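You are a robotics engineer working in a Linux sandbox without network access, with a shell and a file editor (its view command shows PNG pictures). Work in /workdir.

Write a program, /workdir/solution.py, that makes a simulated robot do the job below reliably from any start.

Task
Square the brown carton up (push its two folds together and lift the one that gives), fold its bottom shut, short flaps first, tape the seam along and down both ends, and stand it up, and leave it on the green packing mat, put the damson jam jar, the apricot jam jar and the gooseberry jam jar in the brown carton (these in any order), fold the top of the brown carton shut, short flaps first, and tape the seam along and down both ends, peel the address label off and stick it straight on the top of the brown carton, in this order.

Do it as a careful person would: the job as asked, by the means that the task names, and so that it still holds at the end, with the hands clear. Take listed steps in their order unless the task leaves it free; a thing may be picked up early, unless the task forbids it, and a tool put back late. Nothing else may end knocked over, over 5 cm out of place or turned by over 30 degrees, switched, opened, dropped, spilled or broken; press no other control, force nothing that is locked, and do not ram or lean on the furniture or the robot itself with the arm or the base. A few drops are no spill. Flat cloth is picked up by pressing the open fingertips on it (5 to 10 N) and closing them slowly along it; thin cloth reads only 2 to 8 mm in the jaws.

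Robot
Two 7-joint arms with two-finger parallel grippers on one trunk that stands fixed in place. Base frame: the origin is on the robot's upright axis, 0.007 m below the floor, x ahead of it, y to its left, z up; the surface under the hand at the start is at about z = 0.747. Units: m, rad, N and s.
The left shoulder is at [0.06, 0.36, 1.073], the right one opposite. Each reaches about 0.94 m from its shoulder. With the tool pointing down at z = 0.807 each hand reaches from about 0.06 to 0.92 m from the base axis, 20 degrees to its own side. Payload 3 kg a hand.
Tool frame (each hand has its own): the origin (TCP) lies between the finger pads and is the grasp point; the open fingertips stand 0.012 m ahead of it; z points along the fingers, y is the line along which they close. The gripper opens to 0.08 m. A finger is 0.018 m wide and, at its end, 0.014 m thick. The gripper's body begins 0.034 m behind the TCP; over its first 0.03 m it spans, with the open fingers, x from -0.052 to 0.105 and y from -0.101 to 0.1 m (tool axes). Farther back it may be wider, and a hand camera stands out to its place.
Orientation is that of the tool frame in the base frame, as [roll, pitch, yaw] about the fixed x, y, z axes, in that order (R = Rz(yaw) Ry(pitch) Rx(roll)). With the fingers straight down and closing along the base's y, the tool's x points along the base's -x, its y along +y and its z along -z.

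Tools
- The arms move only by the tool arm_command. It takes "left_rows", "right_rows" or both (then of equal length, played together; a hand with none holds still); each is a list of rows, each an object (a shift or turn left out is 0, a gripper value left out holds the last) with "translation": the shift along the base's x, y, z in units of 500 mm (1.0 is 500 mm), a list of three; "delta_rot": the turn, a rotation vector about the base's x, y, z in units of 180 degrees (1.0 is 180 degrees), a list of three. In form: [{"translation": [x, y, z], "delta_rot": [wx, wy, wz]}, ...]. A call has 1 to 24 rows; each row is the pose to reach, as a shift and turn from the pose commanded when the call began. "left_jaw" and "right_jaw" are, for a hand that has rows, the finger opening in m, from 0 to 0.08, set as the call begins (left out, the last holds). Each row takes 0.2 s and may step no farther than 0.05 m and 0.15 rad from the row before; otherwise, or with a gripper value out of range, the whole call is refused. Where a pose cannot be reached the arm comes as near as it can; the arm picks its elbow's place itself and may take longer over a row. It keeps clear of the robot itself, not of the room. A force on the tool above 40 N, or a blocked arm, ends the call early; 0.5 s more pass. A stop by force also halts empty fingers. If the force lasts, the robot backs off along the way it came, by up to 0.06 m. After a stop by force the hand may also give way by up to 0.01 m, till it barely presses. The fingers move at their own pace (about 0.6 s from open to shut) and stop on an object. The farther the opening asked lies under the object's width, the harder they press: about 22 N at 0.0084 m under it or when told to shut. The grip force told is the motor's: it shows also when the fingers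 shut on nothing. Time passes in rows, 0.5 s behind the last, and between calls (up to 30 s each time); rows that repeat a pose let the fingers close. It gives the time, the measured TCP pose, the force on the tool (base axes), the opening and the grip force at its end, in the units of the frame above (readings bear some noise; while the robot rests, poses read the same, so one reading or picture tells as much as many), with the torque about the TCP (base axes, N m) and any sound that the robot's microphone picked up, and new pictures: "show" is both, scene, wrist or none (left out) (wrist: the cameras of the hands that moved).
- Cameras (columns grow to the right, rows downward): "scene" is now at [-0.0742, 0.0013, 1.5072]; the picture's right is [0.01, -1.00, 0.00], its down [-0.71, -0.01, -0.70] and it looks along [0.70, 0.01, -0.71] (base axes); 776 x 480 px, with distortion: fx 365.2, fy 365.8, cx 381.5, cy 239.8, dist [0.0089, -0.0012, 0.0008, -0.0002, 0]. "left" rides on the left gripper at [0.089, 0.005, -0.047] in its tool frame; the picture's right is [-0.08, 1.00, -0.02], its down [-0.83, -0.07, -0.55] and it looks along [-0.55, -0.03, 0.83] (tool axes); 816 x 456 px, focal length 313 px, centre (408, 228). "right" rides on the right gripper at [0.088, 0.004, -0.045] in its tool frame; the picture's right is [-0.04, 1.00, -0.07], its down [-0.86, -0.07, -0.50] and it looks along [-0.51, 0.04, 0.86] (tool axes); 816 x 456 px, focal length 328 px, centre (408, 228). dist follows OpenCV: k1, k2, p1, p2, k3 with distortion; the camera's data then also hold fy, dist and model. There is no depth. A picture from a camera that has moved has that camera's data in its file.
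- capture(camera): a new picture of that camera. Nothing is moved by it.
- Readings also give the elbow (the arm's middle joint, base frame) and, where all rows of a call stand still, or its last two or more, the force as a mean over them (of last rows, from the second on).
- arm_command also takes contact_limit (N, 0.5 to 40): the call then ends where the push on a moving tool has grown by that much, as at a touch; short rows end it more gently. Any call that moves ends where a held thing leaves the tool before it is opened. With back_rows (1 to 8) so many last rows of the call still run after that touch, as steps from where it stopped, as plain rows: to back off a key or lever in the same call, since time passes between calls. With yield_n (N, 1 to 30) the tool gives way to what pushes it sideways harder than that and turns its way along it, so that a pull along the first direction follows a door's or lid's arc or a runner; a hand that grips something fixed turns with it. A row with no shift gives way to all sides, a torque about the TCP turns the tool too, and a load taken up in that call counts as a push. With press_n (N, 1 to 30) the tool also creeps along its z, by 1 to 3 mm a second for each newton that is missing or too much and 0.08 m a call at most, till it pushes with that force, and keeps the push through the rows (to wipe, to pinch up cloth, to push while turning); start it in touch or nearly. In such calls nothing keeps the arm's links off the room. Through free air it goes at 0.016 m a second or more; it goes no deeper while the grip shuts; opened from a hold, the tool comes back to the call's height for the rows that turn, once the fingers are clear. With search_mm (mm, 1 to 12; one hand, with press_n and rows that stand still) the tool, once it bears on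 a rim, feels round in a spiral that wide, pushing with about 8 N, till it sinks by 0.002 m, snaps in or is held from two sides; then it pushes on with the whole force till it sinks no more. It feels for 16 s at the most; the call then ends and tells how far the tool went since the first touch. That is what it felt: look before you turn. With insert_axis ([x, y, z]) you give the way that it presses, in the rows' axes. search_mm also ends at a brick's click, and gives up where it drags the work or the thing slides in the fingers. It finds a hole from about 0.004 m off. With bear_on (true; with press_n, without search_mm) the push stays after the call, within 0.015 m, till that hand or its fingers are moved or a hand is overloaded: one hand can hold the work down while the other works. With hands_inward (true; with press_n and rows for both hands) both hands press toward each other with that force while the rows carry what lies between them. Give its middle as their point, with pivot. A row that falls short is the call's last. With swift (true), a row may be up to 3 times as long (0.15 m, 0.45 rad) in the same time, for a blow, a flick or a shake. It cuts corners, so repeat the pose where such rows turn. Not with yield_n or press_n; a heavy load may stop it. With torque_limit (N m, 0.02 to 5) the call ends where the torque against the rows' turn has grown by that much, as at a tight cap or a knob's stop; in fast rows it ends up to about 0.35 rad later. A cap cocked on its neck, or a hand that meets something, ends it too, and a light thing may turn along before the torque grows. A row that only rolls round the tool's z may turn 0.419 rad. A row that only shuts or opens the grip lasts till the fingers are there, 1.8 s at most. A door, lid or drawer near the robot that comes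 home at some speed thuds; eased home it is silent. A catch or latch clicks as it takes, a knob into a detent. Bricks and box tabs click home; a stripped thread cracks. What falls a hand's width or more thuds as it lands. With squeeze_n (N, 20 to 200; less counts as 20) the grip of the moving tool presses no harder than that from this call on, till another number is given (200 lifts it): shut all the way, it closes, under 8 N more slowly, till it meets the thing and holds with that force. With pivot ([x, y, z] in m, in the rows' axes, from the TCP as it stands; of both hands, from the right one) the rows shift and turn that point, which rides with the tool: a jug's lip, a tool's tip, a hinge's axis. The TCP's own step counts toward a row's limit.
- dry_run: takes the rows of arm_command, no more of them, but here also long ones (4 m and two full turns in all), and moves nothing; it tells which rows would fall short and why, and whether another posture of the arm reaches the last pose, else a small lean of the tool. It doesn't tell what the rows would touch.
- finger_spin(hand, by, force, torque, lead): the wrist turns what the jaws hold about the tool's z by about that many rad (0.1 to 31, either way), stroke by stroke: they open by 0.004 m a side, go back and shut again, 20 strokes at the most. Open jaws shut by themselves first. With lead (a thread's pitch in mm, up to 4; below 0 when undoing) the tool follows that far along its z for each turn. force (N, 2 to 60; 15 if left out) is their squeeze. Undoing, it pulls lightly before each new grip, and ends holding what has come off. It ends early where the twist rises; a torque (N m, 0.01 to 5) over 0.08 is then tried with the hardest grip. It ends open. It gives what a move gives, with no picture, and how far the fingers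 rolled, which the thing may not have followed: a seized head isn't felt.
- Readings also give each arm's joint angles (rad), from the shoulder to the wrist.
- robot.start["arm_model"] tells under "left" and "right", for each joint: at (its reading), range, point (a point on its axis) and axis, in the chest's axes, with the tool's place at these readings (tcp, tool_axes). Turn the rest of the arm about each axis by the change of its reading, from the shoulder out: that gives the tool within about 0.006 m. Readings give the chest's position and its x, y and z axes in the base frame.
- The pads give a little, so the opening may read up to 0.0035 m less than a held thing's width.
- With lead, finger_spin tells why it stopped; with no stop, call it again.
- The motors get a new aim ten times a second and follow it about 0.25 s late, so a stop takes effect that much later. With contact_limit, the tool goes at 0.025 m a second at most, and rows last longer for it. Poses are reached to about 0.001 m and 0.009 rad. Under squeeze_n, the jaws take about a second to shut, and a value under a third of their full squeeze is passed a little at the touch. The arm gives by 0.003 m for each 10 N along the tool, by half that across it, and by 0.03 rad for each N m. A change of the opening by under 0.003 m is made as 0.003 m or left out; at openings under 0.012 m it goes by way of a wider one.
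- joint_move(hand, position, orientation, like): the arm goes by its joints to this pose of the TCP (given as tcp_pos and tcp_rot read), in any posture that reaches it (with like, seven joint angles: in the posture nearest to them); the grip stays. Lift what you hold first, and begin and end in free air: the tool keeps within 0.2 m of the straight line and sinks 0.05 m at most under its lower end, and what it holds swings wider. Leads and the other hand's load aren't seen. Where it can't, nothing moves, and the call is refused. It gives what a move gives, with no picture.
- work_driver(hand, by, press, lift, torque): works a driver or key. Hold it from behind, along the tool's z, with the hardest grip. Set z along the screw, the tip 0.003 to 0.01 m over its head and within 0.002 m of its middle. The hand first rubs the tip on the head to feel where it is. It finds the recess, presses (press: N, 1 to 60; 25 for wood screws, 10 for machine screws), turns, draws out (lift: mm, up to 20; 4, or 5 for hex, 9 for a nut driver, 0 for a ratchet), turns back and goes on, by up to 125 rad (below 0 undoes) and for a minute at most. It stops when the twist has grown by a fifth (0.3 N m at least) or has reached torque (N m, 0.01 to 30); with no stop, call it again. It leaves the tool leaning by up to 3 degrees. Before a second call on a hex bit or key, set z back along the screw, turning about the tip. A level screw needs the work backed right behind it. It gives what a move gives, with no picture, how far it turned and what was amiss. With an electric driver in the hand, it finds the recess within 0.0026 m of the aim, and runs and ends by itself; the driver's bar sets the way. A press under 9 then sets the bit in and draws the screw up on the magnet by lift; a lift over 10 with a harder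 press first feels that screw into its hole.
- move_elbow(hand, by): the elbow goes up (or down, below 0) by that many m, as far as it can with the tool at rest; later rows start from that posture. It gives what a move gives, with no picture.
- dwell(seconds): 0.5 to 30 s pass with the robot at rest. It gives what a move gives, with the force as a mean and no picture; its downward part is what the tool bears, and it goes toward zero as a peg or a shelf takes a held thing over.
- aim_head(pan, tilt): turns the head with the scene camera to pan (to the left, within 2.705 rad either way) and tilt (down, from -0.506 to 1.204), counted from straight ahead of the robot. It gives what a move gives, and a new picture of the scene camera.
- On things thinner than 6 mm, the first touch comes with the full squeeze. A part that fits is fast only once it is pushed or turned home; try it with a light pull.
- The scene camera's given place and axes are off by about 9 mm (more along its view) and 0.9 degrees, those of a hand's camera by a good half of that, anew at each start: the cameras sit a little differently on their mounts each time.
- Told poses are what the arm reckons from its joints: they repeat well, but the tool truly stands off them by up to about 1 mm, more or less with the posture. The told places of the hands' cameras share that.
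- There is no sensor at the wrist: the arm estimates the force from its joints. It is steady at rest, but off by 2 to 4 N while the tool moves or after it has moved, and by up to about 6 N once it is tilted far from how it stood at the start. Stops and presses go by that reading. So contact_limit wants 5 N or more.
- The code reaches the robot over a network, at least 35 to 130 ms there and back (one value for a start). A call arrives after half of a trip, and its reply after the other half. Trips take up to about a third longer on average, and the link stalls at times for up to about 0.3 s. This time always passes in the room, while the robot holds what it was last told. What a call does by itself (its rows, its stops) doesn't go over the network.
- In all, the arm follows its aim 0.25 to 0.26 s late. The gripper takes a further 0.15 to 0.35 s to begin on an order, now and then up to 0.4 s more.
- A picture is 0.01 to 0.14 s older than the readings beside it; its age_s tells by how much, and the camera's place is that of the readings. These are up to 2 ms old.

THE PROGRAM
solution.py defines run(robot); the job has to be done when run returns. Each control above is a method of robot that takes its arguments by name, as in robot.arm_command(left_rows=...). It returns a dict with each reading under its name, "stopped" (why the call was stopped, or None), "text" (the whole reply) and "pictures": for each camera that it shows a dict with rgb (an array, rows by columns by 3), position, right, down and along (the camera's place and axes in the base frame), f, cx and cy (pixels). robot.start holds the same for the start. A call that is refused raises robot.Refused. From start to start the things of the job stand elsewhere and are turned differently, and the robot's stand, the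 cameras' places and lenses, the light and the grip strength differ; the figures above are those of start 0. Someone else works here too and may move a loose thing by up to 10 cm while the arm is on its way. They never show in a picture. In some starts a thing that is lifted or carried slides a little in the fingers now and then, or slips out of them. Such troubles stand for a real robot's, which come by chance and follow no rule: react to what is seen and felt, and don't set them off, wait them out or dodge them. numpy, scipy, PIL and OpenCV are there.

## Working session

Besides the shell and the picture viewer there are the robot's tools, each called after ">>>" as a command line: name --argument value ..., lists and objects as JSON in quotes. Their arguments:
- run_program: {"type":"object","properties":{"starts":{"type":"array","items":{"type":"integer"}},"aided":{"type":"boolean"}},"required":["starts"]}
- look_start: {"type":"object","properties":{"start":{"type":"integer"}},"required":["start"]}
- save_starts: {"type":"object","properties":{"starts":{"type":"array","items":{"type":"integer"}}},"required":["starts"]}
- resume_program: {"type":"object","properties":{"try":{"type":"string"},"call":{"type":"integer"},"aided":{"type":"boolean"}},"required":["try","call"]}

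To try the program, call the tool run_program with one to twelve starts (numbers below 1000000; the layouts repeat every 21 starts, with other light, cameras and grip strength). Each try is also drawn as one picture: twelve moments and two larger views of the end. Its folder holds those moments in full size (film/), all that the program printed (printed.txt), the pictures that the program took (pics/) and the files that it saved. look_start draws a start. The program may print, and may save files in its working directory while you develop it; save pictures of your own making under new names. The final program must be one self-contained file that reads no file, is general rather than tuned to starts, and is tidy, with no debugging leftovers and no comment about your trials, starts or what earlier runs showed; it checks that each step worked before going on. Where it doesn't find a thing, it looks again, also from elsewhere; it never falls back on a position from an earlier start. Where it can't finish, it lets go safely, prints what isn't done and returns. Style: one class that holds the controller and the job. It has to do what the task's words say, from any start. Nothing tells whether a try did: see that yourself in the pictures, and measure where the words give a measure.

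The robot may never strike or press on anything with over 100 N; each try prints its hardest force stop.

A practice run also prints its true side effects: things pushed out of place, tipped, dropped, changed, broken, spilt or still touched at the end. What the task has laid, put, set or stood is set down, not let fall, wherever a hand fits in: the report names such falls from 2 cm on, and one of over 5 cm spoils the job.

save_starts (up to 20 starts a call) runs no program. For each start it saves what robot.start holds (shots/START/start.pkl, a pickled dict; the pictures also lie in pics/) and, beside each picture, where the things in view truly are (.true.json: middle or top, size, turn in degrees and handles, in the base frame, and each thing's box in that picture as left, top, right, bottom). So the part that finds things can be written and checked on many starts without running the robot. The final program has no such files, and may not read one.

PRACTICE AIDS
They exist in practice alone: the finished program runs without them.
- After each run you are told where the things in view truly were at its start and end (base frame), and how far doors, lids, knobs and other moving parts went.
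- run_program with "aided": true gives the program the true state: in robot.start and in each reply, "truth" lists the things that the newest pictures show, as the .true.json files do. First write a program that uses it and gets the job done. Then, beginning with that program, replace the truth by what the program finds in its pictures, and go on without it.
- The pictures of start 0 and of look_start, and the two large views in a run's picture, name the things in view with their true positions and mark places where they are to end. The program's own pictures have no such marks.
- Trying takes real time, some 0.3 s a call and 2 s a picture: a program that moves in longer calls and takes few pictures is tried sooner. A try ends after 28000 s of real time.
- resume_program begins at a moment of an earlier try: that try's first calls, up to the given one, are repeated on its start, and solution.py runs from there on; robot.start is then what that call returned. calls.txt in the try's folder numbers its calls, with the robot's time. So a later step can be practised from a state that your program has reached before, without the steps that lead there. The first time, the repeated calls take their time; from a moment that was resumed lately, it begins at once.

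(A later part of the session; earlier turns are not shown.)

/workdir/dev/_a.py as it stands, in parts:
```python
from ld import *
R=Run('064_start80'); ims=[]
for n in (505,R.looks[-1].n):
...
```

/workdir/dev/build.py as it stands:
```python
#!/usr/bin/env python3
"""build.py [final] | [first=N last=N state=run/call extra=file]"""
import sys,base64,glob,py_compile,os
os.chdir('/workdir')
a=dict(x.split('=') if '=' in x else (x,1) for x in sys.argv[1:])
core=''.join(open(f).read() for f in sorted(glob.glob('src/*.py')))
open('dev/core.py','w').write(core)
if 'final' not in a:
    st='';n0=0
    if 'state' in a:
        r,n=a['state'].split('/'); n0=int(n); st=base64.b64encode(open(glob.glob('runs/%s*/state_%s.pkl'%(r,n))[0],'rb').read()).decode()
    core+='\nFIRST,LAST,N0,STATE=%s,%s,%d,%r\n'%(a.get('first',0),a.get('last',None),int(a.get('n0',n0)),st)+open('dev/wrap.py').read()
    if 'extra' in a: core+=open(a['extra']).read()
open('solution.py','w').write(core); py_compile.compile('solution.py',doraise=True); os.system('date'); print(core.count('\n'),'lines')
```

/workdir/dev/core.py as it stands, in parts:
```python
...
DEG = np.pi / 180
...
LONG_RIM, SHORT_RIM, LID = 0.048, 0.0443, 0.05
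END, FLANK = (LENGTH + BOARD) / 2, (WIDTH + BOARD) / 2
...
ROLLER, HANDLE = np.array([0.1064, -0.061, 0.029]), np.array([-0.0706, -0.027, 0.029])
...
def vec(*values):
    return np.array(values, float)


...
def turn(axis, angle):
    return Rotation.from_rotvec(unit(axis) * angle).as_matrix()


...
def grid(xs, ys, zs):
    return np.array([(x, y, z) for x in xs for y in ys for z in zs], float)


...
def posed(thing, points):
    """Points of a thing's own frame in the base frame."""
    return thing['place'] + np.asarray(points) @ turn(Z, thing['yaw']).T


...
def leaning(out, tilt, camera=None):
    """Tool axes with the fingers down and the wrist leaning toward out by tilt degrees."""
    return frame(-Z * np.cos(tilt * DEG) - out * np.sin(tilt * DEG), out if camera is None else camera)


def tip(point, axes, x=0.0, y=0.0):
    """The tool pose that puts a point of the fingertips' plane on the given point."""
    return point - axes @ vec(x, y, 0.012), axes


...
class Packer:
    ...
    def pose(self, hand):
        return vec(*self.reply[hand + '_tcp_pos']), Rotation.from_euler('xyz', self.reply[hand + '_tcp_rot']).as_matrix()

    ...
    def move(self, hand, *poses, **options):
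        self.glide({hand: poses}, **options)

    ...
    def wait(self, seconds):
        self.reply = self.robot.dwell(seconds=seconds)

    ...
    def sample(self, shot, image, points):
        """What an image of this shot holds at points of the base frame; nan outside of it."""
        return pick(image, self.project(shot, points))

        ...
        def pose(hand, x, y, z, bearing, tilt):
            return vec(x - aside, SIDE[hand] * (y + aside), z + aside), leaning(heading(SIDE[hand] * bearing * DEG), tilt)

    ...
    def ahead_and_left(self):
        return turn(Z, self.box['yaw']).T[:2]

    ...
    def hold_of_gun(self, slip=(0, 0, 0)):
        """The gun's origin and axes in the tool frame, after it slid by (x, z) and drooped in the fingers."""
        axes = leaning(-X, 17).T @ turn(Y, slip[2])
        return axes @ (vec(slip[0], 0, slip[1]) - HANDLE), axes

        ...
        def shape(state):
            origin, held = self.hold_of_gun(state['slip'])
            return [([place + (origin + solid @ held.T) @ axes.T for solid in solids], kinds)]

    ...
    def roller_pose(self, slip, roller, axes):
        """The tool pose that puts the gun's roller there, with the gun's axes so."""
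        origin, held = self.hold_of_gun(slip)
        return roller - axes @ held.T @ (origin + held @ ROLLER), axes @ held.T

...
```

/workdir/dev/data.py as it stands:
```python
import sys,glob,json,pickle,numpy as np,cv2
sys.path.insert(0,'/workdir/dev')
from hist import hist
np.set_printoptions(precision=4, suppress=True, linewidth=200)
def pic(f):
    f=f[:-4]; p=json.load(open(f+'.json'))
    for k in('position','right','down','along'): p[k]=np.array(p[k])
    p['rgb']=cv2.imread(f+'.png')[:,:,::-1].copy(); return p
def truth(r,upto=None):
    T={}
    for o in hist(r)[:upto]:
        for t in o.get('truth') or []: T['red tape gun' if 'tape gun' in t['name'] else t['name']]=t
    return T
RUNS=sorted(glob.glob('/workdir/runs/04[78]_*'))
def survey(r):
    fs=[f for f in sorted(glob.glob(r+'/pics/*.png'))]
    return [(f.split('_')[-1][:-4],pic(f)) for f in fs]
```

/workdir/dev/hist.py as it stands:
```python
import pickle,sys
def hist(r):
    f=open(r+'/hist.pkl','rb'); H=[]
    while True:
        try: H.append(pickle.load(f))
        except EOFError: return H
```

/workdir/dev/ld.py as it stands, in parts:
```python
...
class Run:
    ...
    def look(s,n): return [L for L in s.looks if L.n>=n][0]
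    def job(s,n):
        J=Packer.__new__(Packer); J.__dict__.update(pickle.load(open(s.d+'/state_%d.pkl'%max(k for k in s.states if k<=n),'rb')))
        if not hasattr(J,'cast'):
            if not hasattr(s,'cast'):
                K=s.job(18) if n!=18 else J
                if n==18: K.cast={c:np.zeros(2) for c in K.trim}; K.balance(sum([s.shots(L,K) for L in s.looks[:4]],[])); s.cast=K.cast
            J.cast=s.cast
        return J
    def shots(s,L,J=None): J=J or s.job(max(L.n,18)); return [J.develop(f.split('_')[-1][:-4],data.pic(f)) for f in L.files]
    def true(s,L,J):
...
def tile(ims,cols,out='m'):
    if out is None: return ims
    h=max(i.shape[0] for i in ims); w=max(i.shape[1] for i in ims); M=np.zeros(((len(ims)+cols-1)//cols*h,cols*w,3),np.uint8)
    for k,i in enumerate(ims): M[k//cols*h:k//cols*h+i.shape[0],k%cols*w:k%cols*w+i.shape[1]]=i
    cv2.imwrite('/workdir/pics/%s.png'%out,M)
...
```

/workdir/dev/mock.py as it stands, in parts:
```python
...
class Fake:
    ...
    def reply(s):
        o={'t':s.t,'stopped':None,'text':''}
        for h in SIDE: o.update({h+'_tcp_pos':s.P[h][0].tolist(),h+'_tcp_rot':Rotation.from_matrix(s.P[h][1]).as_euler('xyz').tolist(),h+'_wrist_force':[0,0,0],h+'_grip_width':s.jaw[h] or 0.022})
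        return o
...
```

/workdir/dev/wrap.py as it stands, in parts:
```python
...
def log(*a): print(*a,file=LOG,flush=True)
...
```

View /workdir/pics/m.png

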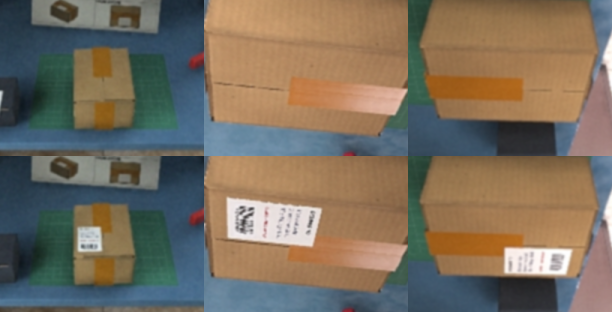

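```bash
cd /workdir/dev; export OMP_NUM_THREADS=1; cat > t_cell.py <<'E'
from ld import *
rows=[]
for p in sys.argv[1:]:
  for d in sorted(glob.glob('/workdir/runs/'+p)):
    R=Run(d); H=[o for o in R.H if o['call']!='capture']
    slips=[np.array(l.split('[')[1].split(']')[0].split(),float) for l in open(d+'/log.txt') if l.startswith('   slip')]
    starts=[L.n for L in R.looks if L.who=='gauge_gun']
    if len(starts)!=len(slips): starts=[L.n for L in R.looks if len(L.files)==2 and 'left' in L.files[1]][:len(slips)]
    for n,slip in zip(starts,slips):
        J=R.job(n); L=[L for L in R.looks if L.n<=n and len(L.files)==3][-1]; T=R.true(L,J) or J.box
        def roller(o):
            J.reply=o; p,A=J.pose('right'); og,held=J.hold_of_gun(slip); r=p+A@(og+held@ROLLER)
            return ((r-T['place'])@turn(Z,J.box['yaw'])-(T['place'][2]*0+LID)*Z)*1000
        seq=[o for o in H if n<o['n']<n+75]
        dabs=[o for o in seq if 'press_on' in o['who']]; tch=[o for o in seq if o['who'].startswith('touch')]
        if not tch: continue
        far=[o for o in dabs if o['n']<tch[0]['n'] and 'rip' in o['text']]
        near=[o for o in dabs if o['n']>tch[0]['n'] and 'rip' in o['text']]
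        rolls=[o for o in seq if o['n']>tch[-1]['n'] and o['who'].startswith('roll<lay')]
        print(R.name,n,'far',[round(-roller(o)[2],1) for o in far],'touch %.1f'%roller(tch[-1])[2],'pause %.1f'%roller(rolls[1])[0],[o['text'].partition('heard:')[2].count('rip') for o in [tch[-1]]+rolls[:4]],'near',[round(-roller(o)[2],1) for o in near])
E
python t_cell.py '064_*' | sed 's/np.float64//g; s/[()]//g; s/064_start//'
```

```text
71 234 far [42.0, 41.8, 42.3, 41.8, 42.1, 24.6, 25.3, 24.7, 25.3, 24.5, 10.6, 10.9, 11.4, 10.8, 10.4] touch 12.3 pause -8.5 [0, 3, 0, 4, 1] near [12.1, 12.6, 12.7, 25.5, 26.9, 27.5, 25.5, 42.9, 43.2, 43.2]
71 483 far [41.9, 41.8, 42.1, 41.3, 42.5, 24.9, 24.5, 25.2, 24.6, 24.5, 11.0, 10.3, 10.5, 11.4, 11.1] touch 12.8 pause -9.5 [0, 3, 1, 3, 1] near [11.4, 13.0, 12.1, 26.1, 26.8, 28.5, 27.2, 42.6, 43.6, 45.1, 43.5]
74 211 far [42.2, 41.9, 41.9, 42.2, 42.2, 25.4, 24.5, 25.5, 25.4, 25.2, 25.0, 24.8, 25.0, 10.7, 11.2, 10.5, 11.6, 11.2] touch 10.2 pause -9.3 [0, 3, 0, 3, 1] near [14.0, 14.9, 16.4, 13.8, 28.3, 28.9, 29.7, 28.5, 44.4, 45.2, 45.9, 45.8]
74 290 far [42.3, 41.6, 42.0, 42.1, 42.2, 24.9, 24.4, 24.8, 25.0, 24.4, 10.6, 11.1, 10.5, 11.4, 10.4] touch 9.2 pause -9.5 [1, 3, 0, 3, 1] near [13.3, 13.6, 14.7, 27.9, 28.2, 28.3, 45.0, 46.0, 46.4, 45.7]
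74 535 far [42.3, 41.4, 41.7, 42.1, 42.1, 24.9, 24.9, 24.6, 25.1, 24.9, 11.1, 10.4, 11.0, 11.2, 11.0] touch 10.3 pause -8.6 [0, 3, 1, 3, 1] near [13.4, 14.9, 14.2, 28.2, 28.8, 30.2, 28.6, 44.4, 45.2, 47.0, 45.0]
75 195 far [41.7, 41.8, 41.5, 41.7, 40.9, 24.2, 24.0, 24.8, 24.6, 24.5, 24.5, 24.1, 10.7, 10.1, 10.4, 10.5, 10.2] touch 10.6 pause -9.4 [0, 3, 0, 4, 1] near [12.8, 13.0, 13.9, 12.7, 26.1, 26.7, 26.7, 42.8, 43.2, 45.1, 43.9]
75 271 far [41.9, 41.1, 41.6, 42.3, 41.9, 24.2, 25.1, 24.2, 24.1, 24.2, 10.2, 9.5, 10.9, 10.1, 10.8] touch 9.8 pause -8.1 [1, 3, 0, 4, 1] near [13.7, 14.1, 15.3, 13.1, 26.9, 27.3, 29.1, 26.8, 43.5, 44.7, 44.6]
75 523 far [40.6, 40.4, 40.8, 40.7, 40.9, 23.1, 23.4, 23.7, 23.2, 24.3, 9.7, 9.1, 9.8, 9.5, 9.6] touch 12.3 pause -9.9 [1, 3, 0, 3, 1] near [12.1, 12.4, 13.0, 11.8, 25.2, 25.3, 26.7, 42.3, 42.5, 43.7]
76 194 far [40.9, 41.4, 42.1, 41.8, 41.2, 24.7, 24.5, 24.7, 24.8, 24.6, 11.0, 11.1, 11.0, 11.5, 10.7] touch 12.6 pause -9.3 [1, 3, 0, 3, 1] near [12.5, 11.8, 14.4, 11.9, 25.5, 25.5, 27.9, 26.2, 42.5, 43.1, 43.6]
76 474 far [41.0, 41.7, 41.7, 41.9, 41.2, 24.1, 24.6, 24.7, 23.9, 24.5, 11.3, 10.8, 11.0, 11.2, 11.1] touch 12.0 pause -9.5 [0, 3, 1, 3, 1] near [13.4, 13.8, 12.0, 26.5, 27.6, 27.1, 43.5, 44.2, 46.0, 43.5]
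77 239 far [41.4, 41.7, 41.7, 41.4, 41.9, 23.8, 24.5, 25.1, 24.1, 24.9, 9.9, 10.3, 10.2, 10.9, 10.3] touch 13.3 pause -9.4 [0, 3, 0, 4, 1] near [11.9, 12.0, 11.2, 25.4, 26.3, 25.5, 42.5, 42.8, 44.4, 42.8]
77 495 far [40.9, 40.6, 40.5, 40.4, 41.5, 23.8, 23.5, 23.8, 24.7, 23.4, 9.5, 9.9, 10.2, 9.4, 9.3] touch 13.1 pause -9.3 [1, 3, 1, 4, 1] near [10.8, 11.4, 11.9, 24.4, 25.3, 26.6, 25.1, 41.5, 42.1, 42.6]
78 193 far [42.0, 41.7, 41.8, 41.7, 41.6, 24.1, 24.3, 24.6, 25.2, 24.5, 11.6, 10.9, 10.4, 11.2, 10.6] touch 10.8 pause -8.6 [0, 3, 1, 4, 1] near [13.6, 12.6, 15.1, 13.6, 26.7, 27.1, 28.4, 27.5, 44.3, 44.6, 45.7, 45.0]
78 454 far [42.1, 41.5, 41.8, 41.4, 24.6, 24.4, 25.2, 24.8, 24.3, 10.4, 10.7, 10.7, 11.2, 11.1] touch 10.8 pause -9.3 [1, 3, 0, 4, 1] near [12.3, 12.6, 12.9, 26.9, 26.6, 28.9, 27.0, 43.0, 43.8, 44.5, 43.5]
79 196 far [41.5, 41.7, 41.4, 41.8, 41.3, 24.4, 23.8, 24.2, 24.5, 23.9, 10.0, 10.3, 10.4, 11.2, 11.0] touch 11.0 pause -9.6 [1, 3, 0, 3, 1] near [12.0, 12.1, 14.6, 13.4, 26.6, 26.9, 27.4, 26.9, 44.0, 43.8, 44.1]
79 441 far [41.7, 41.6, 41.8, 42.0, 41.5, 24.6, 24.6, 24.4, 25.2, 11.4, 11.4, 10.8, 11.1, 10.6] touch 10.9 pause -10.1 [0, 3, 0, 4, 1] near [13.1, 13.4, 14.6, 13.6, 27.3, 26.8, 28.6, 26.5, 43.2, 44.0, 45.1, 43.2]
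80 194 far [42.1, 41.5, 41.9, 43.1, 42.3, 41.4, 25.3, 24.6, 24.8, 25.1, 25.4, 24.8, 11.1, 10.6, 10.8, 11.0, 10.8] touch 10.3 pause -8.7 [0, 3, 1, 4, 1] near [14.2, 15.7, 13.2, 27.9, 29.3, 28.0, 44.5, 46.1, 45.9]
80 440 far [41.8, 41.8, 41.9, 41.5, 41.4, 24.0, 24.9, 24.8, 24.6, 24.3, 24.1, 23.9, 24.2, 10.6, 10.0, 10.6, 11.5, 10.9] touch 10.9 pause -10.9 [1, 4, 0, 0, 0] near [12.5, 14.4, 15.1, 13.1, 26.5, 28.1, 28.6, 26.0, 43.9, 44.0, 44.8, 46.2, 44.6]
80 519 far [42.7, 41.6, 42.4, 41.8, 42.3, 25.2, 24.7, 25.7, 24.6, 24.8, 24.8, 11.0, 10.5, 11.1, 11.4, 11.6] touch 10.5 pause -10.7 [1, 3, 0, 0, 0] near [12.4, 14.0, 14.5, 13.4, 26.9, 27.2, 29.2, 29.1, 29.7, 29.2, 29.5, 26.9, 44.2, 44.9, 44.7, 43.8, 44.4, 44.6, 47.8, 44.2]
80 603 far [42.3, 42.5, 42.4, 42.8, 42.4, 25.3, 25.0, 25.2, 25.0, 25.1, 11.0, 10.9, 10.8, 11.6, 11.3] touch 10.4 pause -10.5 [1, 3, 0, 0, 0] near [13.1, 13.3, 15.3, 15.2, 12.9, 27.2, 27.5, 27.5, 29.4, 27.7, 44.6, 44.6, 44.1, 46.5, 45.7]
81 191 far [42.7, 42.2, 41.7, 42.4, 41.7, 25.1, 24.6, 25.9, 25.2, 25.4, 25.4, 25.2, 25.3, 11.1, 11.2, 11.0, 11.0, 11.5, 11.8] touch 10.9 pause -9.3 [0, 3, 0, 0, 1] near [13.8, 14.2, 15.0, 13.9, 28.0, 27.8, 29.3, 27.4, 43.8, 44.2, 45.4, 45.3]
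81 270 far [43.3, 42.5, 42.4, 42.0, 42.4, 42.0, 25.3, 25.5, 25.4, 26.2, 25.7, 26.0, 25.2, 25.3, 11.6, 11.3, 11.2, 11.8, 12.2, 11.9] touch 11.2 pause -8.9 [0, 3, 0, 3, 1] near [13.9, 14.4, 15.0, 13.3, 27.1, 27.4, 28.3, 27.9, 44.7, 44.2, 45.9, 44.4]
81 350 far [42.3, 42.0, 42.6, 42.1, 42.9, 42.2, 25.5, 25.3, 25.4, 26.1, 25.2, 25.3, 11.9, 11.5, 11.0, 11.3, 11.4, 11.4] touch 9.9 pause -9.3 [1, 3, 0, 3, 1] near [12.8, 13.0, 14.7, 13.8, 27.7, 27.5, 28.8, 29.4, 27.2, 45.0, 44.9, 44.8, 45.9, 44.7]
81 600 far [41.7, 42.0, 41.6, 42.5, 41.8, 41.6, 25.0, 24.6, 24.5, 25.2, 25.9, 25.1, 25.3, 25.2, 11.5, 10.6, 11.0, 10.5, 11.4, 10.7] touch 11.6 pause -9.4 [0, 3, 1, 4, 1] near [12.6, 13.5, 14.2, 27.3, 27.9, 26.8, 44.0, 43.8, 44.5]
81 677 far [41.7, 41.7, 42.0, 42.0, 42.7, 41.7, 25.2, 25.0, 24.7, 25.3, 25.3, 25.4, 11.3, 10.7, 11.0, 11.1, 11.4, 10.8] touch 16.3 pause -9.8 [1, 3, 1, 4, 1] near [9.1, 10.6, 10.6, 9.8, 23.2, 23.5, 25.1, 24.9, 40.1, 40.2, 41.8, 40.6]
82 215 far [42.1, 43.1, 43.1, 43.0, 43.0, 25.4, 25.8, 25.4, 26.8, 25.9, 11.9, 11.7, 11.9, 12.6, 11.5] touch 8.5 pause -7.0 [0, 3, 1, 3, 1] near [15.0, 16.3, 15.3, 28.9, 30.7, 29.2, 45.4, 48.4, 46.7]
82 473 far [42.1, 41.0, 41.1, 42.3, 42.2, 25.9, 25.4, 25.3, 25.4, 25.8, 26.0, 25.7, 24.9, 11.3, 11.7, 10.9, 11.4, 11.6, 10.9] touch 10.7 pause -8.9 [0, 3, 0, 3, 1] near [13.1, 14.2, 15.6, 13.4, 27.3, 28.2, 27.8, 44.0, 44.8, 46.7, 44.3]
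82 551 far [42.3, 42.1, 41.8, 42.8, 42.7, 25.4, 25.6, 24.6, 25.4, 24.8, 11.3, 11.4, 11.4, 11.1, 11.3] touch 9.1 pause -9.3 [1, 3, 0, 3, 1] near [14.3, 14.2, 13.4, 27.7, 28.3, 28.1, 45.5, 46.0, 47.0, 45.4]
83 199 far [41.9, 41.9, 41.9, 42.9, 42.6, 25.2, 25.4, 25.3, 25.1, 25.5, 11.0, 11.1, 11.7, 11.9, 11.6] touch 9.5 pause -8.4 [0, 3, 0, 4, 1] near [13.8, 14.5, 14.1, 27.3, 28.7, 28.2, 44.8, 45.9, 45.9]
83 442 far [41.5, 41.1, 41.8, 42.2, 41.5, 24.3, 24.4, 24.0, 25.2, 24.1, 10.4, 10.6, 10.6, 10.3, 10.4] touch 11.2 pause -9.2 [0, 3, 0, 4, 1] near [12.3, 13.1, 13.0, 26.8, 28.1, 27.9, 26.9, 43.7, 44.4, 45.1, 44.3]
```

```bash
cd /workdir/dev; export OMP_NUM_THREADS=1; cat > t_rect.py <<'E'
from ld import *
def rect(J,sh,face):
    if face=='top': P=grid(np.arange(-0.12,0.12,0.0005),np.arange(-0.04,0.04,0.0005),[LID]).reshape(480,160,3).transpose(1,0,2)
    else: P=grid([-END-0.002],np.arange(-0.04,0.04,0.0005),LID-np.arange(-0.02,0.22,0.0005)).reshape(160,480,3)
    im=np.uint8(np.nan_to_num(J.sample(sh,sh.rgb,posed(J.box,P)))[...,::-1].clip(0,255)).copy()
    for k in range(0,480,20): cv2.line(im,(k,0),(k,14 if k%100==40 else 6),(255,255,255),1)
    return im
ims=[]
for a in sys.argv[1:]:
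    r,n=a.split('/'); R=Run(r); n=min(k for k in R.states if k>=int(n)); J=R.job(n); S=R.shots(R.look(n),J)
    ims+=[rect(J,S[2],'top'),rect(J,S[0],'end')]
tile(ims,2)
E
python t_rect.py 064_start80/505 064_start81/240 064_start74/250 064_start76/230
```

```text
(no output)
```

View /workdir/pics/m.png

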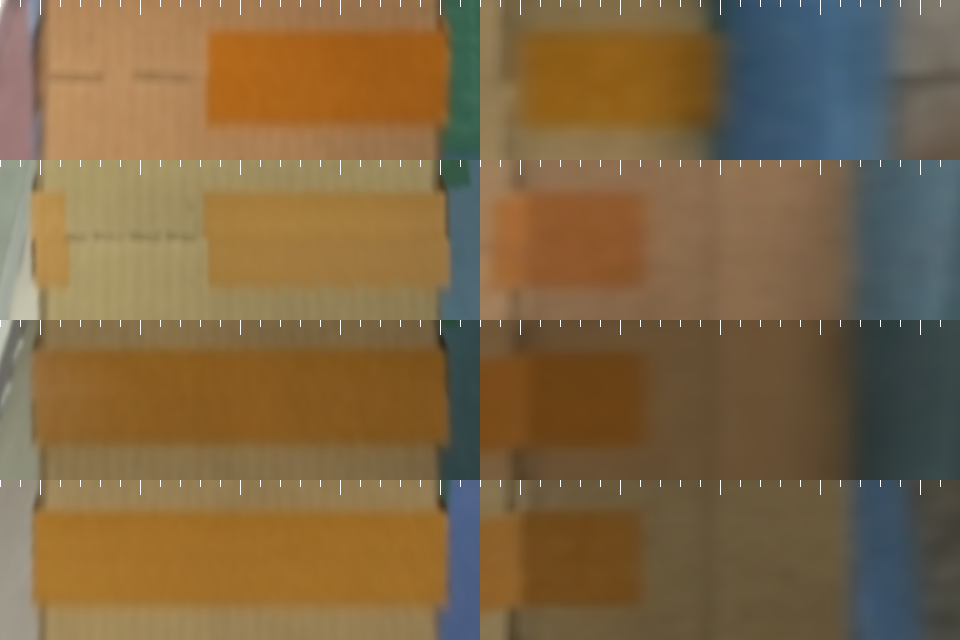

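```bash
cd /workdir/dev
cat > x1.py <<'E'

def custom(self):
    ahead, left = self.ahead_and_left()
    top, slip = self.box['place'] + LID * Z, vec(0.0015,0,-0.004)
    def gun(along, height, pitch, aside=0.0):
        nose = ahead * np.cos(pitch * DEG) - Z * np.sin(pitch * DEG)
        return self.roller_pose(slip, top + along * ahead + height * Z - aside * left, np.column_stack([nose, np.cross(nose, left), -left]))
    def holder(along, aside, height, tilt=42, bearing=28):
        out = turn(Z, -bearing * DEG) @ -ahead
        return tip(top + along * ahead + aside * left + height * Z, leaning(out, tilt), 0.0085)
    self.aim={'right':gun(-0.01,0.007,82),'left':holder(-0.072,0,-0.0078)}
    self.wait(0.5)
    self.move('left', holder(-0.08, 0, 0.04), holder(-0.06, 0.1, 0.05, 30, 70), holder(0.04, 0.055, 0.03, 25, 90), jaw=0.08, step=0.02)
    self.wait(0.5)
    self.move('left', *[holder(0.04, 0.05, height, 25, 90) for height in (0.006, -0.008)], step=0.008, softly=True)
    self.wait(0.5)
    self.look('left','right')
    for k in np.linspace(0,1,30)[:16]:
        self.move('right',gun(-0.01-0.087*k,0.006+0.0015*k,82-10*k)); log('  l %.3f'%(-0.01-0.087*k),self.reply['right_moment'],self.reply['left_wrist_force'])
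        if abs(k-5/29)<0.01: self.look('left','right')
E
./build.py state=064_start80/426 n0=473 extra=dev/x1.py
```

```text
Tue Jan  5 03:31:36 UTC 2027
1505 lines
```

>>> resume_program --try "064_start80" --call 473 --aided true

```text
start 80: the program ran to its end; ended at 797 s after 27 calls; force stops 0; side effects: jam carton front top is still touched; jam gun is still touched; picture: runs/065_start80/film.png
truly, at the start (base frame, m): brown carton middle [0.703, -0.059, 0.732], turned -95.0 degrees; green packing mat top [0.72, -0.107, 0.73], turned -95.0 degrees; damson jam jar middle [0.56, -0.369, 0.761], turned -117.0 degrees; brown carton inside top [0.661, -0.056, 0.804], turned -95.0 degrees; apricot jam jar middle [0.702, -0.331, 0.761], turned -91.0 degrees; gooseberry jam jar middle [0.897, -0.232, 0.761], turned 55.0 degrees; address label middle [0.61, 0.184, 0.805], turned -93.0 degrees; label feeder middle [0.65, 0.182, 0.768], turned -93.0 degrees; brown carton left bottom flap middle [0.626, -0.023, 0.738], turned to 0.0 degrees (shut 90.0, open 0.0); brown carton front bottom flap middle [0.62, -0.052, 0.732], turned to 0.0 degrees (shut 90.0, open 0.0); brown carton left wall middle [0.706, -0.029, 0.738], turned to 2.0 degrees (shut 90.0, open 0.0); brown carton back bottom flap middle [0.609, -0.192, 0.741], turned to 0.0 degrees (shut 90.0, open 0.0); brown carton left top flap middle [0.786, -0.036, 0.738], turned to 0.0 degrees (shut 90.0, open 0.0); brown carton back wall middle [0.692, -0.199, 0.741], turned to 178.0 degrees (shut 90.0, open 0.0); brown carton front top flap middle [0.787, -0.066, 0.732], turned to 0.0 degrees (shut 90.0, open 0.0); brown carton back top flap middle [0.776, -0.205, 0.741], turned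 to 0.0 degrees (shut 90.0, open 0.0)
truly, at the end (base frame, m): brown carton middle [0.675, -0.028, 0.78], turned -3.0 degrees; address label middle [0.61, 0.184, 0.805], turned -93.0 degrees; brown carton front top flap middle [0.673, -0.063, 0.828], turned to 90.3 degrees (shut 90.0, open 0.0); red tape gun middle [0.634, -0.101, 0.991], turned -22.0 degrees; brown carton back top flap middle [0.67, -0.136, 0.828], turned to 90.3 degrees (shut 90.0, open 0.0); brown carton right wall middle [0.773, -0.105, 0.78], turned to 89.5 degrees (shut 90.0, open 0.0); brown carton left top flap middle [0.605, -0.096, 0.824], turned to 90.0 degrees (shut 90.0, open 0.0); brown carton front bottom flap middle [0.673, -0.063, 0.732], turned to 90.0 degrees (shut 90.0, open 0.0); brown carton back wall middle [0.668, -0.171, 0.78], turned to 90.5 degrees (shut 90.0, open 0.0); brown carton left wall middle [0.57, -0.094, 0.78], turned to 89.5 degrees (shut 90.0, open 0.0); label feeder middle [0.65, 0.182, 0.768], turned -93.0 degrees; leaflet middle [1.093, -0.127, 0.863], turned -102.0 degrees
truly, parts that move: brown carton left bottom flap turns from 90 (shut) to 0 (open) degrees: 0 at the start, 0 to 151.9 on the way, 89.7 at the end; brown carton front bottom flap turns from 90 (shut) to 0 (open) degrees: 0 at the start, 0 to 90.4 on the way, 90 at the end; brown carton left wall turns from 90 (shut) to 0 (open) degrees: 2 at the start, 2 to 135 on the way, 89.5 at the end; brown carton back bottom flap turns from 90 (shut) to 0 (open) degrees: 0 at the start, -0.1 to 90.4 on the way, 90 at the end; brown carton left top flap turns from 90 (shut) to 0 (open) degrees: 0 at the start, -104.5 to 90 on the way, 90 at the end; brown carton back wall turns from 90 (shut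) to 0 (open) degrees: 178 at the start, 45 to 178 on the way, 90.5 at the end; brown carton front top flap turns from 90 (shut) to 0 (open) degrees: 0 at the start, -104.1 to 90.3 on the way, 90.3 at the end; brown carton back top flap turns from 90 (shut) to 0 (open) degrees: 0 at the start, -104.4 to 90.3 on the way, 90.3 at the end
```

```bash
cd /workdir/dev; sed -E 's/ +/ /g' ../runs/065_start80/log.txt | cut -c1-150 | paste -sd'\n' | head -60; ls ../runs/065_start80/pics | tail
```

```text
474 t773 wait<custom:211 L[ 0.599 -0.098 0.844] F[-1 3 12] w0.0432 R[ 0.671 -0.1 1.02 ] F[-2 -3 0] w0.0221 
475 t777 custom:1498 L[ 0.716 -0.051 0.874] F[-2 4 0] w0.0799 
476 t778 wait<custom:211 L[ 0.716 -0.051 0.874] F[-2 4 0] w0.0799 R[ 0.671 -0.103 1.019] F[-2 -5 2] w0.0218 
477 t781 custom:1500 L[ 0.715 -0.056 0.844] F[-3 5 14] w0.0799 
478 t782 wait<custom:211 L[ 0.715 -0.056 0.844] F[-3 5 14] w0.0799 R[ 0.67 -0.102 1.02 ] F[ 0 -5 1] w0.0218 
479 t783 wait<look:211 L[ 0.715 -0.056 0.844] F[-3 5 14] w0.0799 R[ 0.67 -0.102 1.02 ] F[ 0 -5 1] w0.0218 
482 t784 custom:1504 R[ 0.67 -0.102 1.02 ] F[ 0 -6 3] w0.0218 
 l -0.010 [-0.35, 0.03, -0.08] [-2.9, 4.6, 14.0]
483 t785 custom:1504 R[ 0.667 -0.102 1.019] F[ 0 -4 4] w0.0218 
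 l -0.013 [-0.34, -0.17, -0.28] [-2.5, 4.3, 13.9]
484 t786 custom:1504 R[ 0.662 -0.101 1.02 ] F[-1 -4 4] w0.0221 
 l -0.016 [0.01, 0.02, -0.13] [-2.4, 4.3, 14.0]
485 t786 custom:1504 R[ 0.658 -0.101 1.02 ] F[-1 -4 6] w0.0218 
 l -0.019 [-0.21, -0.18, -0.22] [-2.8, 4.3, 13.8]
486 t787 custom:1504 R[ 0.654 -0.101 1.02 ] F[ 0 -3 6] w0.0218 
 l -0.022 [-0.23, -0.11, 0.04] [-2.6, 4.4, 13.5]
487 t788 custom:1504 R[ 0.65 -0.1 1.02] F[ 1 -3 3] w0.0218 
 l -0.025 [0.02, -0.11, 0.13] [-2.3, 4.2, 13.8]
488 t789 wait<look:211 L[ 0.715 -0.056 0.844] F[-2 4 14] w0.0799 R[ 0.65 -0.1 1.02] F[ 1 -2 4] w0.0218 
491 t790 custom:1504 R[ 0.646 -0.1 1.019] F[-1 -2 4] w0.0218 
 l -0.028 [0.04, -0.08, -0.03] [-2.0, 4.0, 13.8]
492 t791 custom:1504 R[ 0.642 -0.099 1.02 ] F[ 0 -3 1] w0.0218 
 l -0.031 [0.19, -0.01, 0.1] [-2.1, 4.0, 13.8]
493 t792 custom:1504 R[ 0.638 -0.1 1.02 ] F[ 0 -2 3] w0.0218 
 l -0.034 [-0.1, 0.0, 0.03] [-2.4, 5.0, 14.1]
494 t792 custom:1504 R[ 0.633 -0.1 1.02 ] F[-2 -3 1] w0.0218 
 l -0.037 [0.07, -0.03, -0.15] [-2.0, 3.9, 14.0]
495 t793 custom:1504 R[ 0.63 -0.099 1.02 ] F[ 0 -2 0] w0.0218 
 l -0.040 [0.1, 0.01, -0.01] [-2.5, 4.5, 14.1]
496 t794 custom:1504 R[ 0.626 -0.099 1.02 ] F[ 1 -4 -1] w0.0218 
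 l -0.043 [0.1, 0.12, 0.09] [-2.0, 4.3, 13.7]
497 t795 custom:1504 R[ 0.621 -0.098 1.02 ] F[ 1 -3 0] w0.0218 
 l -0.046 [-0.11, -0.01, 0.13] [-2.5, 4.2, 14.5]
498 t796 custom:1504 R[ 0.618 -0.099 1.02 ] F[ 0 -2 0] w0.0218 
 l -0.049 [0.05, 0.05, -0.01] [-2.3, 4.3, 13.6]
499 t796 custom:1504 R[ 0.614 -0.098 1.02 ] F[ 1 -1 -1] w0.0218 
 l -0.052 [0.11, -0.04, 0.16] [-2.3, 4.2, 14.0]
500 t797 custom:1504 R[ 0.609 -0.098 1.02 ] F[0 0 0] w0.0218 
 l -0.055 [-0.05, -0.09, 0.0] [-2.2, 4.1, 14.1]
500 #### END t797 cpu 2
531_left.json
531_left.png
532_right.json
532_right.png
540_left.json
540_left.png
541_right.json
541_right.png
```

```bash
cd /workdir/dev; export OMP_NUM_THREADS=1; python - <<'E'
import cv2,glob,numpy as np
d='/workdir/runs/065_start80/'
fs=[d+'pics/'+f for f in('531_left.png','532_right.png','540_left.png','541_right.png')]
ims=[cv2.imread(f) for f in fs]
cv2.imwrite('/workdir/pics/m.png',cv2.resize(np.vstack([np.hstack(ims[:2]),np.hstack(ims[2:])]),None,fx=0.85,fy=0.85))
E
ls ../runs/065_start80/film; tail -32 ../runs/065_start80/calls.txt | head -8 | cut -c1-200
```

```text
00_0s.png
01_30s.png
02_70s.png
03_96s.png
04_133s.png
05_180s.png
06_254s.png
07_324s.png
08_453s.png
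09_564s.png
10_735s.png
11_797s.png
469 764.3 s arm_command
470 765.0 s arm_command
471 765.8 s arm_command
472 771.2 s arm_command
473 772.1 s arm_command
474 773.2 s dwell
475 776.8 s arm_command
476 777.9 s dwell
```

View /workdir/pics/m.png

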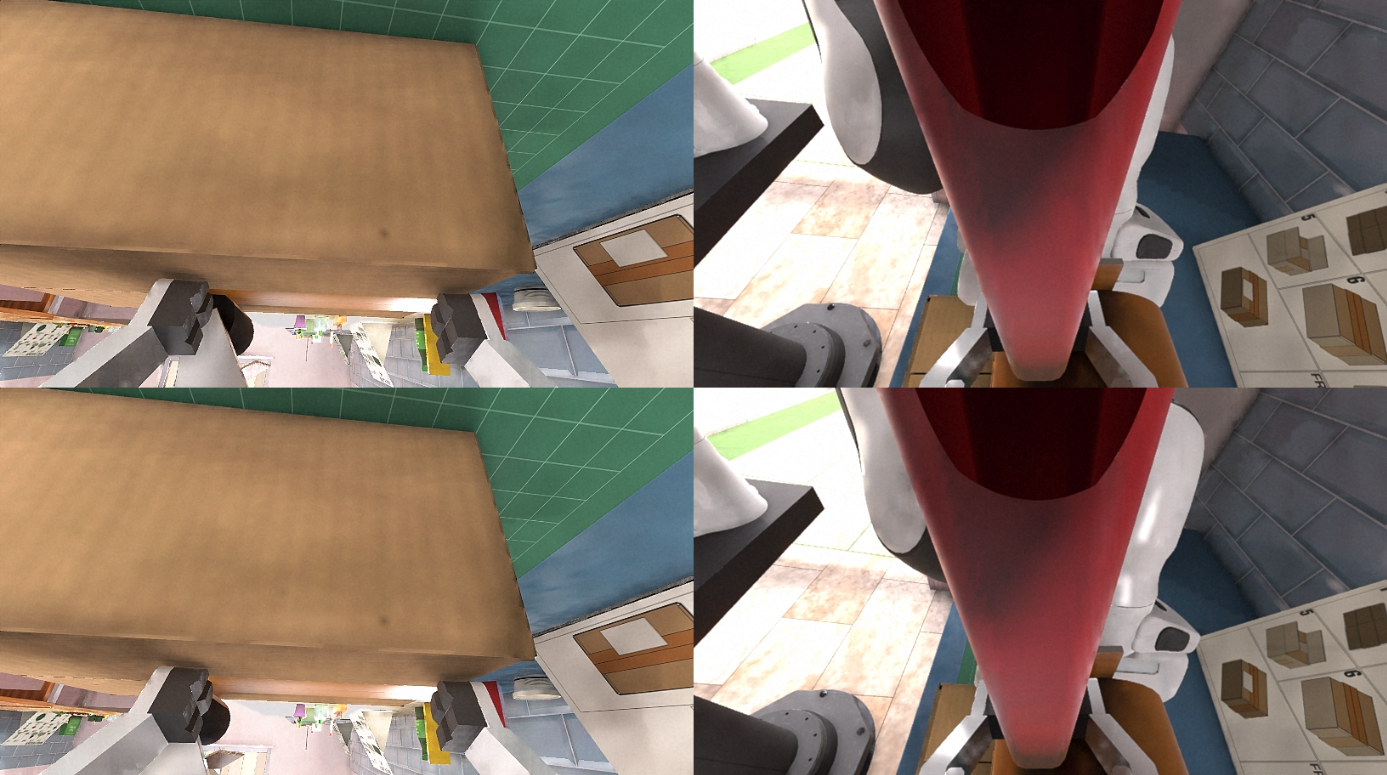

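```bash
cd /workdir/dev; export OMP_NUM_THREADS=1; python - <<'E'
import cv2
im=cv2.imread('/workdir/runs/065_start80/film.png'); print(im.shape); h=im.shape[0]
a=cv2.imread('/workdir/runs/065_start80/film/11_797s.png'); print(a.shape)
cv2.imwrite('/workdir/pics/m.png',im[int(h*0.55):])
E
cat > _a.py <<'E'
from ld import *
for d in sorted(glob.glob('/workdir/runs/064_*')):
    H=[o for o in hist(d) if o['call']!='capture']
    for i,o in enumerate(H):
        if o['who'].endswith(':1149'):
            a,b,c,e=H[i-1:i+3]
            print(d[-2:],o['n'],'Ry',[round(x['right_wrist_force'][1]) for x in(a,b,c,e)],'dy',[round(1000*(x['right_tcp_pos'][1]-a['right_tcp_pos'][1]),1) for x in(b,c)],'Rz',[round(x['right_wrist_force'][2]) for x in(a,b,c,e)],'Ly',[round(x['left_wrist_force'][1]) for x in(b,c)],'rips',e['text'].partition('heard:')[2].count('rip'))
E
python _a.py
```

```text
(1000, 1280, 3)
(400, 640, 3)
71 264 Ry [-1, -5, -2, -1] dy [-2.5, -2.3] Rz [6, 8, 7, 8] Ly [2, 2] rips 4
71 513 Ry [-1, -3, -3, -2] dy [-2.1, -1.9] Rz [8, 9, 8, 7] Ly [4, 2] rips 3
74 246 Ry [-2, -4, -5, -2] dy [-1.3, -2.4] Rz [7, 9, 8, 9] Ly [1, 4] rips 3
74 322 Ry [-2, -4, -4, -2] dy [-1.6, -1.8] Rz [6, 7, 6, 8] Ly [3, 5] rips 3
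74 567 Ry [-3, -5, -7, -4] dy [-1.8, -2.2] Rz [10, 12, 12, 10] Ly [4, 7] rips 3
75 228 Ry [0, -3, -3, -2] dy [-2.2, -2.7] Rz [3, 4, 4, 5] Ly [2, 3] rips 4
75 303 Ry [0, -2, -5, 0] dy [-1.8, -2.6] Rz [5, 6, 6, 5] Ly [2, 4] rips 4
75 553 Ry [0, -1, -3, 0] dy [-1.8, -1.8] Rz [3, 6, 6, 4] Ly [1, 5] rips 3
76 224 Ry [0, -3, -5, 1] dy [-2.3, -3.3] Rz [6, 6, 6, 4] Ly [3, 5] rips 3
76 505 Ry [1, -4, -5, 1] dy [-2.0, -2.3] Rz [3, 3, 4, 6] Ly [5, 7] rips 3
77 269 Ry [0, -2, -3, -2] dy [-1.3, -1.4] Rz [3, 4, 5, 4] Ly [3, 2] rips 4
77 525 Ry [-1, -2, -4, -1] dy [-0.7, -1.0] Rz [3, 4, 4, 3] Ly [1, 4] rips 4
78 224 Ry [-3, -5, -6, -2] dy [-1.3, -2.5] Rz [8, 9, 8, 7] Ly [2, 4] rips 4
78 484 Ry [-4, -6, -6, -2] dy [-1.8, -2.0] Rz [4, 6, 6, 6] Ly [2, 4] rips 4
79 227 Ry [1, -1, -2, 2] dy [-1.7, -2.6] Rz [3, 3, 3, 6] Ly [4, 5] rips 3
79 471 Ry [1, -1, -2, 3] dy [-1.7, -2.2] Rz [4, 5, 5, 4] Ly [4, 7] rips 4
80 228 Ry [-1, -4, -5, 0] dy [-2.0, -1.7] Rz [8, 8, 7, 9] Ly [5, 4] rips 4
80 474 Ry [-1, -7, -6, -2] dy [-2.2, -1.1] Rz [6, 6, 6, 7] Ly [5, 4] rips 0
80 551 Ry [-1, -3, -3, -2] dy [-2.6, -1.4] Rz [4, 6, 6, 7] Ly [4, 5] rips 0
80 634 Ry [-1, -6, -3, -2] dy [-1.9, -0.7] Rz [5, 5, 5, 8] Ly [4, 5] rips 0
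81 226 Ry [-1, -4, -4, -4] dy [-1.8, -0.7] Rz [3, 6, 5, 4] Ly [3, 3] rips 0
81 306 Ry [-2, -4, -3, -2] dy [-2.5, -1.6] Rz [6, 7, 6, 8] Ly [2, 1] rips 3
81 384 Ry [-1, -5, -4, -2] dy [-1.7, -1.1] Rz [4, 6, 5, 4] Ly [4, 3] rips 3
81 636 Ry [-2, -3, -3, -2] dy [-1.6, -0.8] Rz [5, 6, 6, 5] Ly [0, 4] rips 4
81 707 Ry [-2, -4, -4, -3] dy [-1.8, -0.7] Rz [4, 6, 6, 3] Ly [4, 2] rips 4
82 248 Ry [1, -3, -3, -1] dy [-2.6, -3.0] Rz [6, 11, 10, 10] Ly [1, 2] rips 3
82 508 Ry [0, -2, -4, 0] dy [-2.0, -2.4] Rz [6, 8, 8, 10] Ly [2, 2] rips 3
82 583 Ry [0, -2, -3, -1] dy [-2.2, -3.1] Rz [6, 8, 8, 7] Ly [2, 4] rips 3
83 231 Ry [-1, -2, -4, 0] dy [-1.8, -1.4] Rz [6, 6, 7, 7] Ly [4, 3] rips 4
83 473 Ry [-1, -4, -3, -3] dy [-1.6, -1.3] Rz [5, 5, 4, 6] Ly [4, 5] rips 4
```

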